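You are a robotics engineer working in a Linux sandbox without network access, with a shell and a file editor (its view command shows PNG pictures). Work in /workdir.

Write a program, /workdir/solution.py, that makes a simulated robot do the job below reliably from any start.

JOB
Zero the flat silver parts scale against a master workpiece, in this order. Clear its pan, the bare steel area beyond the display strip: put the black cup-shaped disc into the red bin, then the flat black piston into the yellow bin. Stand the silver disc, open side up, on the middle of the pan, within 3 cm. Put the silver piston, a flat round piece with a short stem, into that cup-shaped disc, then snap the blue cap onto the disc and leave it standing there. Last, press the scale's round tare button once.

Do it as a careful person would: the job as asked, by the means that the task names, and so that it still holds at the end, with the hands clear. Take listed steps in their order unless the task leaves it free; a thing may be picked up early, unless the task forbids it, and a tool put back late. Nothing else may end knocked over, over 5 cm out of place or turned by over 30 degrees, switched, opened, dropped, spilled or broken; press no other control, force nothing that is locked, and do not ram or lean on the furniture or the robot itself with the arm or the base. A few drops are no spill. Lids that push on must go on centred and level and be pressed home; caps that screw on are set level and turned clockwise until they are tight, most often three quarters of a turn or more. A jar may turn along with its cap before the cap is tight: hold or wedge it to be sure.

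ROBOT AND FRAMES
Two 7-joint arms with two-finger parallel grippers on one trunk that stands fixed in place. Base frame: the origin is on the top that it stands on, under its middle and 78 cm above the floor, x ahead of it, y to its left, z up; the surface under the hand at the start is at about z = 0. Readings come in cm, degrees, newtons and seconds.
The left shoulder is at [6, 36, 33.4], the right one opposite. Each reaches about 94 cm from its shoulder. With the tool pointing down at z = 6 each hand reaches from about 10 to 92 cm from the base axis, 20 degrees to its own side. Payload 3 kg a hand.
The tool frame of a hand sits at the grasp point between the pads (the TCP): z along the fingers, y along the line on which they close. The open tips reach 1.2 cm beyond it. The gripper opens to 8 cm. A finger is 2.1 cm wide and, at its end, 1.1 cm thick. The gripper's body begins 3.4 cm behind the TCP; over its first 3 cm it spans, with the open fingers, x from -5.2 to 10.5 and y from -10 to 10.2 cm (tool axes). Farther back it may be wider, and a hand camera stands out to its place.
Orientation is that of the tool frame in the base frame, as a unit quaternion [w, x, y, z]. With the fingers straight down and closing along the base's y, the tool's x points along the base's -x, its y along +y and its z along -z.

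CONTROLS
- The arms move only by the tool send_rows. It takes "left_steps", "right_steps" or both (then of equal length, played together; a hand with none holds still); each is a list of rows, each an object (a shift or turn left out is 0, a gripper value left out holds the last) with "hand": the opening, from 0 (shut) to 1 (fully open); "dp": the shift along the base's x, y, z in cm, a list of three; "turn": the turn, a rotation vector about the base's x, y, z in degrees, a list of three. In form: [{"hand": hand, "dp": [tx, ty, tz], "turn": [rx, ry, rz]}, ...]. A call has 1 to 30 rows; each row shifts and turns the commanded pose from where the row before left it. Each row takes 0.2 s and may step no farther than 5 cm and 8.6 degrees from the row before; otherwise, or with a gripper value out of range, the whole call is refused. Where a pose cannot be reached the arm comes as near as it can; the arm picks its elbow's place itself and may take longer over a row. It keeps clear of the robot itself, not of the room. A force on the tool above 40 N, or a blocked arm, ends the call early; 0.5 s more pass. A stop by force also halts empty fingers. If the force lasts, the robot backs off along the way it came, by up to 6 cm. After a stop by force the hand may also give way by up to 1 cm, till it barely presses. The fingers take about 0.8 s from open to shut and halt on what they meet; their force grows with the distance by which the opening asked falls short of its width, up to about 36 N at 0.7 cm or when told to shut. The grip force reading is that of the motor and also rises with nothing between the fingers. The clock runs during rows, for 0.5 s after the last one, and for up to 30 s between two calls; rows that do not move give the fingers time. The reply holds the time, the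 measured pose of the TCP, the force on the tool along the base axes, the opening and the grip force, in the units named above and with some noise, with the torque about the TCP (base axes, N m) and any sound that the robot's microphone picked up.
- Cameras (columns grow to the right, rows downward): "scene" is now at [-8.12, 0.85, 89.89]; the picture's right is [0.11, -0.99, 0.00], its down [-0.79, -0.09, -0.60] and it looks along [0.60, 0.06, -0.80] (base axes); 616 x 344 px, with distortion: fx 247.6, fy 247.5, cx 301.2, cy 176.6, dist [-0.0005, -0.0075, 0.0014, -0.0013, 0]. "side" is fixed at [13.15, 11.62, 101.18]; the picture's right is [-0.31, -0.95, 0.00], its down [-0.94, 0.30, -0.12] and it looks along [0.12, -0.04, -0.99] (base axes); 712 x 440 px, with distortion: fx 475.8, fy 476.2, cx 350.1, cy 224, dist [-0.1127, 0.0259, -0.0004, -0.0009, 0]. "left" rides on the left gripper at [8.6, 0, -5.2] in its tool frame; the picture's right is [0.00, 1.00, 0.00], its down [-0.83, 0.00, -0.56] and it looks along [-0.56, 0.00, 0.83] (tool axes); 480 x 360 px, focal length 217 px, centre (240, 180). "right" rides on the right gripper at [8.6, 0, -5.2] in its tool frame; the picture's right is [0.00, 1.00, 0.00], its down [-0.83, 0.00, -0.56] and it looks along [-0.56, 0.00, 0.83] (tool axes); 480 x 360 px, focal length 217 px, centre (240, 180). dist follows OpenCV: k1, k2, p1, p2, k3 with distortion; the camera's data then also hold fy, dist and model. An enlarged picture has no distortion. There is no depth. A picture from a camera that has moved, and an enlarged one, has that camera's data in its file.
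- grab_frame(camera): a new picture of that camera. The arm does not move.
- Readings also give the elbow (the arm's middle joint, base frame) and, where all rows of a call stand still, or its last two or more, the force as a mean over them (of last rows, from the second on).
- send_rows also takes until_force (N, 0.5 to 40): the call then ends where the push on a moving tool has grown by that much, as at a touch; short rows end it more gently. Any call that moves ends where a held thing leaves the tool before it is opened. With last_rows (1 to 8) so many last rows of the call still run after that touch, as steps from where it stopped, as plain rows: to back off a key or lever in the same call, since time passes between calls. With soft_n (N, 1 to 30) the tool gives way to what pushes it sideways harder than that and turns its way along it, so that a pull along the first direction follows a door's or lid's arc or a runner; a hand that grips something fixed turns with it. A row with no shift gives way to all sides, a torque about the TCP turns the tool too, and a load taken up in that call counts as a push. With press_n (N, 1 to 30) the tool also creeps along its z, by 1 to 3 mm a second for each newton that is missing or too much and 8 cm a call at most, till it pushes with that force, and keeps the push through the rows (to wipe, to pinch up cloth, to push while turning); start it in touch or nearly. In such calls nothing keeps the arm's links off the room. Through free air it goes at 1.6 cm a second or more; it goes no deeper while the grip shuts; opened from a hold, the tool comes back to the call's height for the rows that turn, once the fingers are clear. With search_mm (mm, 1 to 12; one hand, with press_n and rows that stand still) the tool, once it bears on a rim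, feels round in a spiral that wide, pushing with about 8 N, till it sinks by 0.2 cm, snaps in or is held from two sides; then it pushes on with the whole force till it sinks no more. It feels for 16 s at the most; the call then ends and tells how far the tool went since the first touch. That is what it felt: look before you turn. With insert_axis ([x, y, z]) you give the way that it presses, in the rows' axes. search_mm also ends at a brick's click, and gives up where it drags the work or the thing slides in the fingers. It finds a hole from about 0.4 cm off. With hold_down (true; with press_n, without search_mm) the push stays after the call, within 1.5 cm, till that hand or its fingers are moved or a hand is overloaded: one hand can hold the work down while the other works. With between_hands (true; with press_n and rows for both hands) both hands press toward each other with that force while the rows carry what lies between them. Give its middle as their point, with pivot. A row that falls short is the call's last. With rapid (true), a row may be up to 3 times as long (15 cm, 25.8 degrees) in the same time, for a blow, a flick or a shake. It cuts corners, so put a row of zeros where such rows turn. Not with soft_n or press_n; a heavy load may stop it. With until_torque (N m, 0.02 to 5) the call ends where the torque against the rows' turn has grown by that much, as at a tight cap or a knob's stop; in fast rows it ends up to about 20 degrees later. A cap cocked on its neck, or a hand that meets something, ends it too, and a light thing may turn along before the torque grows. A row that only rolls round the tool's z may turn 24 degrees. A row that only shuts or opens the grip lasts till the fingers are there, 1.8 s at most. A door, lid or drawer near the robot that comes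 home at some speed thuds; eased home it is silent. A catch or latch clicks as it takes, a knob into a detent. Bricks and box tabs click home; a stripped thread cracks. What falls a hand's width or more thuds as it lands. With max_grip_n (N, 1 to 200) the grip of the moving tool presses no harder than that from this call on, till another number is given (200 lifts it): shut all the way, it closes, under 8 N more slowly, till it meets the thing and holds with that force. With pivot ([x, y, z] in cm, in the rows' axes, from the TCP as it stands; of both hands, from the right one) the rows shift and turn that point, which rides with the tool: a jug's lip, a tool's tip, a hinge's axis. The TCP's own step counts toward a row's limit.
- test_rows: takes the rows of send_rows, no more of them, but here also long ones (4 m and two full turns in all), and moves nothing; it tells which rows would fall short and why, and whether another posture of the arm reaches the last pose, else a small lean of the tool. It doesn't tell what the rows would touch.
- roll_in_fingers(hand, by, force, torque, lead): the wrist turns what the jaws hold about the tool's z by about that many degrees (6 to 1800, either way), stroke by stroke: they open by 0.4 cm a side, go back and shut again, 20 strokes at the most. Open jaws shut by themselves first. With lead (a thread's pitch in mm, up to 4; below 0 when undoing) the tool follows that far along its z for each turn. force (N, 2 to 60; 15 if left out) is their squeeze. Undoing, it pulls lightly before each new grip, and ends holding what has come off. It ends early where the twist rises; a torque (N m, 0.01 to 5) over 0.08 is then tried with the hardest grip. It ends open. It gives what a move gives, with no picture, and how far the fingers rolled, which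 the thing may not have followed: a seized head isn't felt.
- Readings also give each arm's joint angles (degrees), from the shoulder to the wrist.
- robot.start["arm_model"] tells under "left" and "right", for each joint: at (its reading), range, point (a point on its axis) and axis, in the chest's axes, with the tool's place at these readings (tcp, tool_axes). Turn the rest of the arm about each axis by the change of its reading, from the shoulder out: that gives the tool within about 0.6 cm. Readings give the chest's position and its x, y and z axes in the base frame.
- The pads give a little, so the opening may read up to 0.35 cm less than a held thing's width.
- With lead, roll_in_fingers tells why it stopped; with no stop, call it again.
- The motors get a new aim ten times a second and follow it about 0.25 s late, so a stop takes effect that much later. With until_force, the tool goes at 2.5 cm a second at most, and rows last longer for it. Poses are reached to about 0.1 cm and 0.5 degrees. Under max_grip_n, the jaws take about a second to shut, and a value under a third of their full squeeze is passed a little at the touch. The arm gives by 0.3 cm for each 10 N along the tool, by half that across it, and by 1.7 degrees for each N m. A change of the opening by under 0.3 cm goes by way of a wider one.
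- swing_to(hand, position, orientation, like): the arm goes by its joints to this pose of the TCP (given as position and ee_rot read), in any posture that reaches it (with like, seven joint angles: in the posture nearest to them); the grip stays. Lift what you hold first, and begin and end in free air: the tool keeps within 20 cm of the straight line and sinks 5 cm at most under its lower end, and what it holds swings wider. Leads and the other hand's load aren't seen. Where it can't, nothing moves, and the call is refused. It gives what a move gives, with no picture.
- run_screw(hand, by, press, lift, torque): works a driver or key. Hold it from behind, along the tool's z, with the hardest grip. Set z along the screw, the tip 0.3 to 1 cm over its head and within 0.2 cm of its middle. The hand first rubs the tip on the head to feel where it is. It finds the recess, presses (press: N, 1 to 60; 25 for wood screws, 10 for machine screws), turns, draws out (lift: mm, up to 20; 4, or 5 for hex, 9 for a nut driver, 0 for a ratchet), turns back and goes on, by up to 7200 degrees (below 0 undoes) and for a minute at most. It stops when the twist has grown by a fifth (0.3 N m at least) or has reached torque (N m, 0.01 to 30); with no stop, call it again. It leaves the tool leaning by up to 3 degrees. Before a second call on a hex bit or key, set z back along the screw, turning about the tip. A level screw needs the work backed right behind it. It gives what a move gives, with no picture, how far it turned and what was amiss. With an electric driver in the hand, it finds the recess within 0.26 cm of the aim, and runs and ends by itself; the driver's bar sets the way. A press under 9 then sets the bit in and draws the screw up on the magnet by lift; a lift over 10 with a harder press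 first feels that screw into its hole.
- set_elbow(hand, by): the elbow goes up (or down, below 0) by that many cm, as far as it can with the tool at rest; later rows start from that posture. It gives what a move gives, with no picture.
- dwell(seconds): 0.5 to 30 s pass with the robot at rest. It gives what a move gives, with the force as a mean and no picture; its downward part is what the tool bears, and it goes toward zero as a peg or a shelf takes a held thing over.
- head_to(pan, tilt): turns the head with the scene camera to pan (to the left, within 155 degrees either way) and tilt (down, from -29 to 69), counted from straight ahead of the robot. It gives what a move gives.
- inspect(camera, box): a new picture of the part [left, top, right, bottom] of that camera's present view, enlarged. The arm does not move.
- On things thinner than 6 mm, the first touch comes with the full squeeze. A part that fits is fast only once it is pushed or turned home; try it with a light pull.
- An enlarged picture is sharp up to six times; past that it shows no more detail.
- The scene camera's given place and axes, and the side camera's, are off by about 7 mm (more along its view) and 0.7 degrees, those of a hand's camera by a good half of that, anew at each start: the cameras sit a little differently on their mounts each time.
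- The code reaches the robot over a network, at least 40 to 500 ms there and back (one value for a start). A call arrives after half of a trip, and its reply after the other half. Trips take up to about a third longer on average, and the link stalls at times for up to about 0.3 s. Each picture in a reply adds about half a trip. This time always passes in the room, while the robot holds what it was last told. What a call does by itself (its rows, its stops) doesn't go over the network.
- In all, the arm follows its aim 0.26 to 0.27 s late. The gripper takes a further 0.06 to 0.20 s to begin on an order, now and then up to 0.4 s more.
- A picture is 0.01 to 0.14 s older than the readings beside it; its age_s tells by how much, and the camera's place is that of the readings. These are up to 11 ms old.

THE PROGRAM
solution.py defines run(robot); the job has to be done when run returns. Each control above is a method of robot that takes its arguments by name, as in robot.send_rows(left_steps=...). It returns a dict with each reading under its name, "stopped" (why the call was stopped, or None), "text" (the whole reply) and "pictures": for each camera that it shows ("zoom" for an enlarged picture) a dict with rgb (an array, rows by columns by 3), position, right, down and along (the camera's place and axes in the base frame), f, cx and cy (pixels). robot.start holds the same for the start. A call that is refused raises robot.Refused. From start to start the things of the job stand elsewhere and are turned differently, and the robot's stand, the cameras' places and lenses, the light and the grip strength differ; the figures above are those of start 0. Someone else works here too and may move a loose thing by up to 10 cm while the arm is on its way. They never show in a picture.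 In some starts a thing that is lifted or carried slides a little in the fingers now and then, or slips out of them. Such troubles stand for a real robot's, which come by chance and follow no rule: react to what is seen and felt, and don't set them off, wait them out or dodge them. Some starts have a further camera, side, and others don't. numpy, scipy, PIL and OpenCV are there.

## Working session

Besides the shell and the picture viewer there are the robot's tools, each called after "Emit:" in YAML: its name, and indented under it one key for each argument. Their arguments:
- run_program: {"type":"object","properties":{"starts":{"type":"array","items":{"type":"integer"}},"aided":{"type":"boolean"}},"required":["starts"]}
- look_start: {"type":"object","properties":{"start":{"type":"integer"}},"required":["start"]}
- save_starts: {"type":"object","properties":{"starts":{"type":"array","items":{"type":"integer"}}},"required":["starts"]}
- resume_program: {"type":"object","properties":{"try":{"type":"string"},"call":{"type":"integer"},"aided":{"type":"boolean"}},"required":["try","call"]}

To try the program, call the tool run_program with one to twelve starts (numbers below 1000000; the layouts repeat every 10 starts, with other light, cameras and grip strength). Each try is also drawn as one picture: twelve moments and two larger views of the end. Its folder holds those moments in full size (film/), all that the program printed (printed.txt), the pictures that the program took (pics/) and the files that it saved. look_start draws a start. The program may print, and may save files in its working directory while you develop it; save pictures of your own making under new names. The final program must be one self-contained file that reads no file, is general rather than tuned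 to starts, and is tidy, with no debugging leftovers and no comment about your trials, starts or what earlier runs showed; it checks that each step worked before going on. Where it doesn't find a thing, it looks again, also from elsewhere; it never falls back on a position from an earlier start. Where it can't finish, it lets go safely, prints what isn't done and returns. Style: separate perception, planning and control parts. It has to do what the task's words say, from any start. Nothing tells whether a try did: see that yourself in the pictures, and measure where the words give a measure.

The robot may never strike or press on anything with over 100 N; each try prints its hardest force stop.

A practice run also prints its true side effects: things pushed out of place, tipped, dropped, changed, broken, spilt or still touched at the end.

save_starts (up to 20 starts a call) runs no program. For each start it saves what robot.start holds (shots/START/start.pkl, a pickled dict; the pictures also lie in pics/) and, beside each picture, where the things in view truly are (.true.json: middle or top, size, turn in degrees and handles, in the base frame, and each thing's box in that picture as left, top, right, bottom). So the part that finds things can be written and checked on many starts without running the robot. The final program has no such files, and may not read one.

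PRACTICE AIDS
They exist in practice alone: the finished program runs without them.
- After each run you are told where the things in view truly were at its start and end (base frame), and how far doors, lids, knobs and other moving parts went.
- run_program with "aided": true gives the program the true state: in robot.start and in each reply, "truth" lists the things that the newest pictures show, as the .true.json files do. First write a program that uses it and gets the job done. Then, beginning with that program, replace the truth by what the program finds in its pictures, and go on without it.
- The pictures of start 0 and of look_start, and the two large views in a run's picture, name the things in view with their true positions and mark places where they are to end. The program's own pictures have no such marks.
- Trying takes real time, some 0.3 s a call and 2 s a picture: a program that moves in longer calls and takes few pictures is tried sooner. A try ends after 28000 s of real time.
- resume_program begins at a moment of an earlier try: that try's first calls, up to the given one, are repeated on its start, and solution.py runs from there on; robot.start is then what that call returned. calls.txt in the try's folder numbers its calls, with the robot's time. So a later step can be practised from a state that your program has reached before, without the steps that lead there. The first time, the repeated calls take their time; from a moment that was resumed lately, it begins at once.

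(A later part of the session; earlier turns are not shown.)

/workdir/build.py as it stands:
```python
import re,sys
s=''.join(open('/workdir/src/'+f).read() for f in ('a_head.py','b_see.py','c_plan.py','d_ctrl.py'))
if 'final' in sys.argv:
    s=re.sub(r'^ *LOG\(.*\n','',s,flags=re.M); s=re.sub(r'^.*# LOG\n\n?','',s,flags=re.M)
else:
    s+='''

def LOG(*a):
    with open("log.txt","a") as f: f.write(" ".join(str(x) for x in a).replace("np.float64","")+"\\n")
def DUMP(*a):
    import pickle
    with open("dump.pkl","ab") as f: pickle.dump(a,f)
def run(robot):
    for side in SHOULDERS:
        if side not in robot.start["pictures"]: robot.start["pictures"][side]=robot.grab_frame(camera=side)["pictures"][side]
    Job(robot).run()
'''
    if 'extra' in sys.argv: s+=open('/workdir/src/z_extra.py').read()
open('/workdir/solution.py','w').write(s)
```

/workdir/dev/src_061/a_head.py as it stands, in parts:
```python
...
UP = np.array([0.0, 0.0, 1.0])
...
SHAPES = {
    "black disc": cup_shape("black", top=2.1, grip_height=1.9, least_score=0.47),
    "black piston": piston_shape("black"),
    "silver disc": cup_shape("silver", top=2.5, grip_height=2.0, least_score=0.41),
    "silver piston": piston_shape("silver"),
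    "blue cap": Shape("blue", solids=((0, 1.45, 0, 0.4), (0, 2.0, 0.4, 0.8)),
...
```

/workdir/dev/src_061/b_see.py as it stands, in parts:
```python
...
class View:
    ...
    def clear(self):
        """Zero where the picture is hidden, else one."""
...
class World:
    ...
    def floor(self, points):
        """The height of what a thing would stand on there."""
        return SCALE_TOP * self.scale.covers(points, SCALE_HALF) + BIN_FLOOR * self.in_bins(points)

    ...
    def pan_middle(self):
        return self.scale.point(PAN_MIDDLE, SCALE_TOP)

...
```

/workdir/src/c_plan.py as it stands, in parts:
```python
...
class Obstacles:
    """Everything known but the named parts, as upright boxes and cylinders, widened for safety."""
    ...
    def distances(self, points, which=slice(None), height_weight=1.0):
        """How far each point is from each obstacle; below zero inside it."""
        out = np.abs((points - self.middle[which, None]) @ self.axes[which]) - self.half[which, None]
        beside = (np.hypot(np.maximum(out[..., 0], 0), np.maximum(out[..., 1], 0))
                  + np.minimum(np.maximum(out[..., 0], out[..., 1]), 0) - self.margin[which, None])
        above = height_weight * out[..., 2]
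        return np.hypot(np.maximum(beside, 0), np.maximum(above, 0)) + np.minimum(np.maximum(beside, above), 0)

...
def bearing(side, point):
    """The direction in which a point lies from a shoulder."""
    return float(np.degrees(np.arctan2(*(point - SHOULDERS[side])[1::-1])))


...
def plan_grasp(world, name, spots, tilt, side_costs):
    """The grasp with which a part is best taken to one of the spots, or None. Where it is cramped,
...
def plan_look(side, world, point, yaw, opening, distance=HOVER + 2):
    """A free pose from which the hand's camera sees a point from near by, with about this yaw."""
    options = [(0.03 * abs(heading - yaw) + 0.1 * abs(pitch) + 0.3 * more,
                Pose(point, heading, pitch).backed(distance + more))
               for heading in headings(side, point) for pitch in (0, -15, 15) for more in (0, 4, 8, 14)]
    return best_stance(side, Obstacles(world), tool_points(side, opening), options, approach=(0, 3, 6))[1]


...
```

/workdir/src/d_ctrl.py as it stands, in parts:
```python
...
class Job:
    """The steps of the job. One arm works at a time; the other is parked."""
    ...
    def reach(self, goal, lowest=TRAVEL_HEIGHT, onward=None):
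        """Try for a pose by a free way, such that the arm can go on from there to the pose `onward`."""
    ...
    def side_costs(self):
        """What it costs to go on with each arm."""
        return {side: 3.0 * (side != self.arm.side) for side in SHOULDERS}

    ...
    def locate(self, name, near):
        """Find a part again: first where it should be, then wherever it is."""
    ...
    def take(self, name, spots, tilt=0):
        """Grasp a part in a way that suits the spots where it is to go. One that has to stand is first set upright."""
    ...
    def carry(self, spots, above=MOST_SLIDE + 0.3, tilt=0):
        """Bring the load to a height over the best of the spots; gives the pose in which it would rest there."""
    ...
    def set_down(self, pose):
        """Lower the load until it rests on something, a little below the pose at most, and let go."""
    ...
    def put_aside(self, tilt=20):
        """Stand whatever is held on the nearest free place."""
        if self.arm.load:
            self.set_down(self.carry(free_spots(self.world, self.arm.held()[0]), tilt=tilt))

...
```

Emit:
resume_program:
  try: "061_start154"
  call: 116

```text
start 154: the program ran to its end; ended at 402 s after 179 calls; force stops 0; side effects: none; picture: runs/064_start154/film.png
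truly, at the start (base frame, cm): disc middle [21.8, 0.5, 2.9], turned -160.0 degrees; rejects bin middle [32.3, 23.0, 2.5], turned -165.0 degrees; piston middle [18.1, 7.2, 2.6], turned 32.0 degrees; pistons bin middle [38.4, -29.0, 2.5], turned -23.0 degrees; disc middle [16.5, 18.2, 1.3], turned -55.0 degrees; parts scale pan top [23.3, 5.5, 1.8], turned -90.0 degrees; piston middle [35.9, 7.1, 0.8], turned -166.0 degrees; parts scale tare button middle [15.3, 0.3, 1.9], slid to -0.0 (shut 0.0, open 0.2); emergency stop middle [39.0, 39.9, 8.1], slid to 0.0 (shut 0.0, open 0.8); pallet plate middle [49.5, 4.8, 13.0], turned 0.0 degrees; disc middle [46.4, 11.1, 16.1], turned 0.0 degrees; main switch middle [39.6, 55.3, 6.4], turned to 90.0 degrees (shut 0.0, open 90.0); conveyor stop button middle [33.2, 39.9, 6.0], slid to -0.0 (shut 0.0, open 0.4); belt speed dial middle [34.1, 48.5, 6.4], turned to 0.0 degrees (shut -45.0, open 45.0); conveyor start button middle [33.2, 43.8, 6.0], slid to -0.0 (shut 0.0, open 0.4); pallet gate middle [37.1, 65.0, 13.5], slid to 0.0 (shut 0.0, open 2.4)
truly, at the end (base frame, cm): disc middle [32.9, 23.5, 1.4], turned -150.0 degrees; rejects bin middle [32.3, 23.0, 2.5], turned -165.0 degrees; piston middle [38.3, -28.3, 1.1], turned -1.0 degrees; pistons bin middle [38.4, -29.0, 2.5], turned -23.0 degrees; disc middle [23.3, 6.0, 3.1], turned -82.0 degrees; parts scale pan top [23.3, 5.5, 1.8], turned -90.0 degrees; piston middle [23.4, 6.0, 3.1], turned -138.0 degrees; parts scale tare button middle [15.3, 0.3, 1.9], slid to -0.0 (shut 0.0, open 0.2); pallet gate middle [37.1, 65.0, 13.5], slid to 0.0 (shut 0.0, open 2.4); press lever middle [33.5, 90.5, 32.0], turned to -0.0 degrees (shut 0.0, open 90.0); destination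 switch middle [34.3, 55.3, 6.4], turned to -45.0 degrees (shut -45.0, open 45.0); main switch middle [39.6, 55.3, 6.4], turned to 90.0 degrees (shut 0.0, open 90.0); belt speed dial middle [34.1, 48.5, 6.4], turned to 0.0 degrees (shut -45.0, open 45.0); emergency stop middle [39.0, 39.9, 8.1], slid to 0.0 (shut 0.0, open 0.8); conveyor start button middle [33.2, 43.8, 6.0], slid to -0.0 (shut 0.0, open 0.4); conveyor stop button middle [33.2, 39.9, 6.0], slid to -0.0 (shut 0.0, open 0.4)
truly, parts that move: parts scale tare button slides from 0 (shut) to 2 (open) mm: -0 at the start, -0 to -0 on the way, -0 at the end; emergency stop slides from 0 (shut) to 8 (open) mm: 0 at the start, 0 to 0 on the way, 0 at the end; main switch turns from 0 (shut) to 90 (open) degrees: 90 at the start, 90 to 90 on the way, 90 at the end; conveyor stop button slides from 0 (shut) to 4 (open) mm: -0 at the start, -0 to -0 on the way, -0 at the end; belt speed dial turns from -45 (shut) to 45 (open) degrees: 0 at the start, 0 to 0 on the way, 0 at the end; conveyor start button slides from 0 (shut) to 4 (open) mm: -0 at the start, -0 to -0 on the way, -0 at the end; pallet gate slides from 0 (shut) to 24 (open) mm: 0 at the start, 0 to 0 on the way, 0 at the end; press lever turns from 0 (shut) to 90 (open) degrees: -0 at the start, -0 to -0 on the way, -0 at the end
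Done.
```

```bash
cd /workdir && cut -c1-260 runs/064_start154/log.txt | grep -v '^TEST' | head -70; grep -c '^TEST' runs/064_start154/log.txt; cat dev/summ.sh
```

```text
no way Pose(point=array([16.87, 19.17, 19.58]), yaw=(-9.889904620454075), pitch=(-0.0671319230083314)) Pose(point=array([16.5, 18.2, 24. ]), yaw=0, pitch=-15)
J right [47, 0, 18, 123, 16, 64, 58] [24.0, 12.1, 29.9]
sight silver disc [19.2 24.6  0. ] -> [19.17 24.62  0.18] 0.75
survey ((24.5), (12.2), 30) (21.4,6.0,0) (49.5,4.8,0) {'red': (32.6,23.5,195), 'yellow': (38.1,-28.7,336)} {'silver piston': [35.9, 7.1, 0.0], 'blue cap': [32.0, -6.6, 0.0], 'black disc': [32.9, 23.5, 0.3], 'black piston': [38.3, -28.3, 0.3], 'silver disc': [1
plan silver disc ('right', Pose(point=array([19.18193766, 24.68416997,  2.        ]), yaw=(150.0), pitch=(0.0)), 5.8)
J right [47, 0, 18, 123, 16, 64, 58] [24.0, 12.1, 29.9]
J right [41, -10, 7, 156, 2, 34, -23] [32.3, -6.6, 17.9]
J right [37, 5, 9, 153, -3, 22, 60] [34.4, -5.3, 10.8]
J right [39, 13, 7, 156, -7, 11, 63] [32.0, -6.7, 5.6]
J right [28, 9, 17, 150, -8, 21, 2] [35.9, -4.9, 9.9]
J right [28, 2, 28, 159, -2, 20, -92] [27.2, -3.7, 10.8]
J right [26, 5, 25, 154, -5, 21, -94] [31.1, -3.7, 10.8]
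J right [28, 13, 17, 156, -18, 12, -88] [32.0, -6.5, 5.8]
J right [41, 12, 6, 156, -8, 12, -16] [31.9, -6.6, 5.8]
calibrated blue cap right [-0.4  -0.21  0.18] [ 0.04 -0.13 -0.69] [0.06 0.4  0.21 0.08 0.07 0.06 0.07]
J right [41, 12, 6, 156, -8, 12, -16] [31.9, -6.6, 5.8]
J right [52, 35, 25, 112, -23, 38, -55] [19.7, 23.7, 8.9]
J right [53, 36, 26, 110, -24, 39, -57] [19.2, 24.7, 8.7]
follow red (32.3,22.9,195) 0.26 0.0
scale (21.5,5.4,1) 0.09 0.09
sight silver disc [19.18 24.68  0.  ] -> [18.92 23.98 -0.05] 0.74
J right [56, 40, 22, 110, -25, 34, -56] [19.0, 24.1, 4.5]
sight silver disc [18.95 23.97 -0.  ] -> [18.89 24.   -0.03] 0.72
J right [57, 43, 20, 110, -27, 31, -54] [18.8, 23.8, 2.0]
J right [57, 43, 20, 110, -27, 31, -55] [18.8, 23.8, 2.0]
gripped silver disc 3.92 [-0.16 -0.15 -0.03]
J right [44, 20, 20, 144, -22, 19, -46] [23.2, 6.2, 5.8]
load silver disc [-0.05  0.16  0.03] 0.6 0.55
follow red (29.2,24.8,104) 0.91 0.0
scale (21.4,5.3,-1) 0.4 0.41
J right [46, 22, 18, 144, -24, 16, -45] [23.2, 6.0, 4.5]
J right [46, 23, 17, 143, -25, 16, -44] [23.3, 6.1, 3.8]
set down [-0.03 -0.01 -0.03] Pose(point=array([23.32165385,  6.10720527,  3.79645549]), yaw=(130.0), pitch=(0.2072472897381921))
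J right [46, 23, 17, 143, -25, 16, -44] [23.4, 6.1, 3.8]
J right [43, 18, 22, 145, -20, 19, -48] [23.2, 6.1, 6.7]
J right [37, 7, 30, 146, -7, 29, -58] [23.3, 5.9, 13.2]
sight silver disc [23.17  5.99  1.8 ] -> [23.32  6.    1.75] 0.73
follow red (32.3,23.0,195) 1.0 0.0
scale (21.4,5.4,0) 0.7 0.7
on pan silver disc 0.55
plan silver piston ('right', Pose(point=array([35.9 ,  7.1 ,  1.97]), yaw=(-20.0), pitch=(0.0)), 2.6)
J right [37, 7, 30, 146, -7, 29, -58] [23.3, 5.9, 13.2]
J right [52, 20, 4, 133, -3, 28, 72] [35.3, 7.1, 9.2]
J right [52, 20, 3, 132, -2, 28, 77] [35.8, 7.2, 9.1]
follow red (32.1,22.9,195) 0.25 0.0
scale (21.3,5.6,-1) 0.11 0.09
sight silver piston [35.9  7.1  0. ] -> [35.81  7.07 -0.  ] 0.63
J right [53, 29, 2, 131, -3, 20, 77] [35.8, 7.0, 3.4]
sight silver piston [35.81  7.07  0.  ] -> [ 3.584e+01  7.070e+00 -3.000e-02] 0.61
J right [53, 31, 2, 130, -3, 19, 77] [35.8, 7.1, 2.1]
J right [54, 31, 1, 130, -3, 19, 78] [35.8, 7.1, 2.1]
gripped silver piston 0.68 [0.03 0.04 0.1 ]
J right [56, 14, 10, 146, -7, 20, 63] [23.5, 6.0, 8.2]
load silver piston [ 0.02  0.01 -0.01] 0.6 0.77
cup [ 0.005  0.051 -0.   ] 0.62
J right [84, 16, -18, 146, -58, 14, 113] [23.0, 6.0, 7.3]
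J right [56, 18, 10, 146, -13, 16, 68] [22.8, 5.8, 5.7]
J right [55, 18, 10, 145, -13, 17, 68] [23.3, 6.0, 5.9]
entry silver piston 20 [-0.06 -0.07 -0.5 ] None
J right [55, 18, 10, 145, -13, 17, 68] [23.3, 6.0, 5.8]
J right [53, 13, 13, 146, -10, 21, 65] [23.4, 6.0, 8.9]
J right [52, 6, 15, 147, -4, 28, 60] [23.4, 5.8, 13.3]
sight silver disc [23.29  5.96  1.8 ] -> [23.3   5.94  1.77] 0.63
follow red (32.2,22.9,196) 1.0 0.0
scale (21.3,5.5,1) 0.63 0.63
on pan silver disc 0.38
seated [0.03 0.01 0.  ] 0.64
plan blue cap ('right', Pose(point=array([32.  , -6.6 ,  1.55]), yaw=(60.0), pitch=np.int64(0)), 5.8)
J right [52, 6, 15, 147, -4, 28, 60] [23.4, 5.8, 13.3]
J right [36, 7, 12, 157, -5, 16, -8] [31.9, -6.4, 8.4]
49
#!/bin/bash
for d in runs/$1_*; do echo "== $d"; grep -E "^(entry|SETBACK|TEST|no way|UNWIND|poked|pressed|tare|seated|TEXT)" $d/log.txt | cut -c1-${2:-210}; done
```

View /workdir/runs/061_start151/film.png

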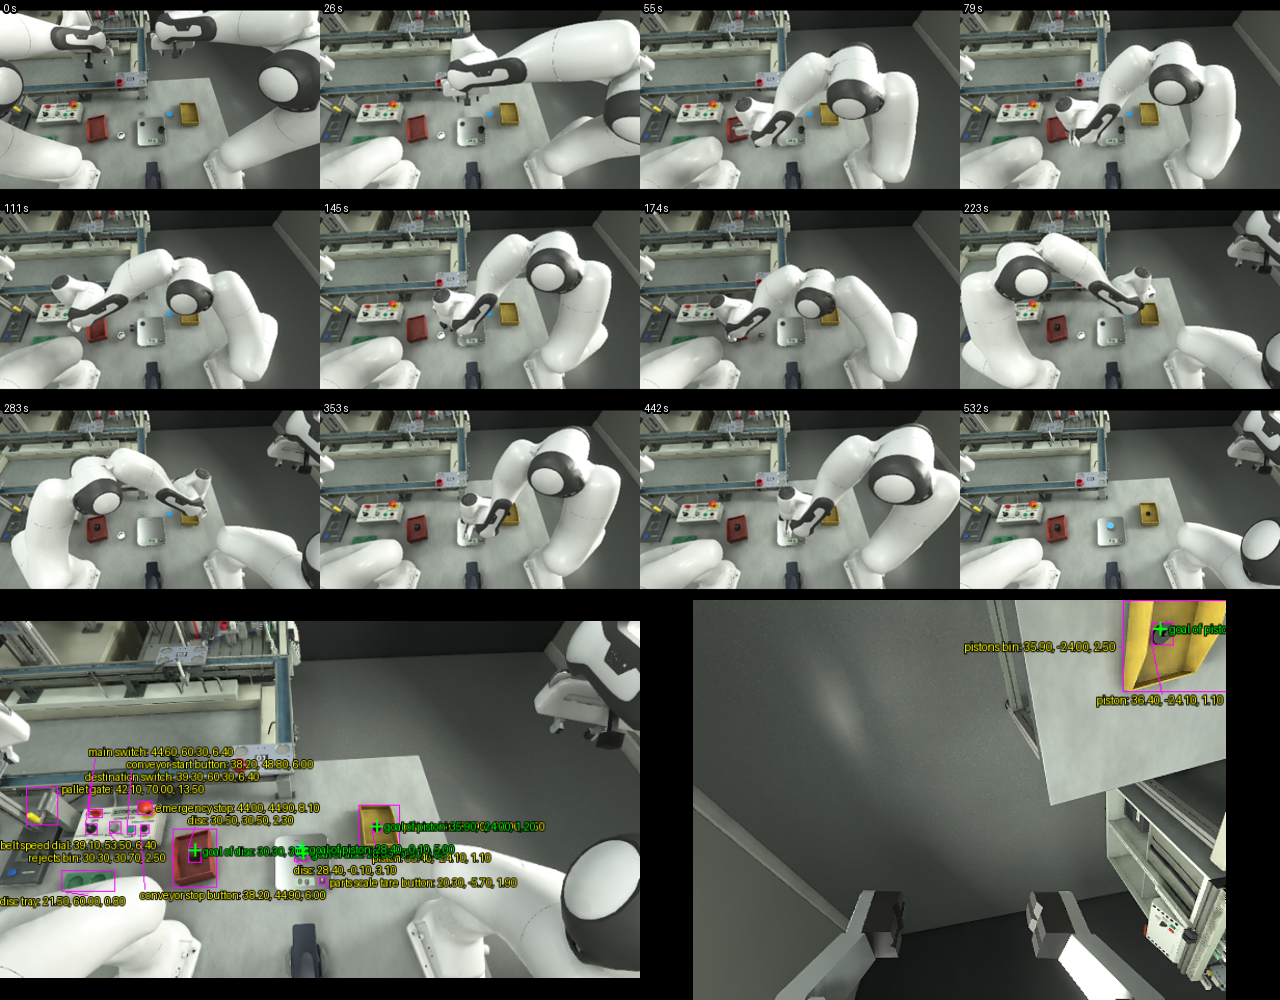

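```bash
cd /workdir && cat > src/z_extra.py <<'EOF'


def run(robot):
    job = Job(robot)
    w = job.world
    rng = np.random.default_rng(int(robot.start["pictures"]["scene"]["rgb"].sum()) % 100000)

    def displace(name):
        job.locate(name, near=w.parts[name])
        old, r = w.parts[name].copy(), SHAPES[name].radius
        a, d = rng.uniform(0, 2 * np.pi, 60), rng.uniform(5, 10, 60)
        pts = old + np.column_stack([d * np.cos(a), d * np.sin(a), 0 * a])
        obs = Obstacles(w, [name], 0.0)
        room = obs.distances(pts + 0.05 * UP, height_weight=100).min(0)
        pts = pts[(room > r + 0.3) & (w.floor(pts) == 0)]
        awkward = obs.distances(pts + 13 * UP)[1:].min(0) + rng.uniform(0, 4, len(pts))
        for p in pts[np.argsort(awkward)][:25]:
            spots = lambda: [(0.0, p)]
            if plan_grasp(w, name, spots(), 0, job.side_costs()) is not None:
                try:
                    job.take(name, spots)
                    job.set_down(job.carry(spots()))
                except Setback as e:
                    print("displace failed", name, p.round(1), e); LOG("DISPLACE FAILED", name, e)
                    job.put_aside()
                print("displaced", name, old.round(1)[:2], "->", w.parts.get(name, p).round(1)[:2]); LOG("DISPLACED", name, old.round(1), p.round(1))
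                job.reach(plan_look(job.arm.side, w, w.pan_middle(), bearing(job.arm.side, w.pan_middle()), job.arm.opening, 14))
                w.parts[name] = old; w.unreached.clear()
                return

    def wrap(method, name, when=lambda *a: True):
        original, done = getattr(job, method), []
        def step(*a):
            if not done and when(*a):
                done.append(1); displace(name)
            return original(*a)
        setattr(job, method, step)
    wrap("stand_on_pan", "silver disc", lambda n: n == "silver disc")
    wrap("put_piston_in", "silver piston")
    wrap("snap_cap_on", "blue cap")
    job.run()
EOF
python build.py extra
```

```text
(no output)
```

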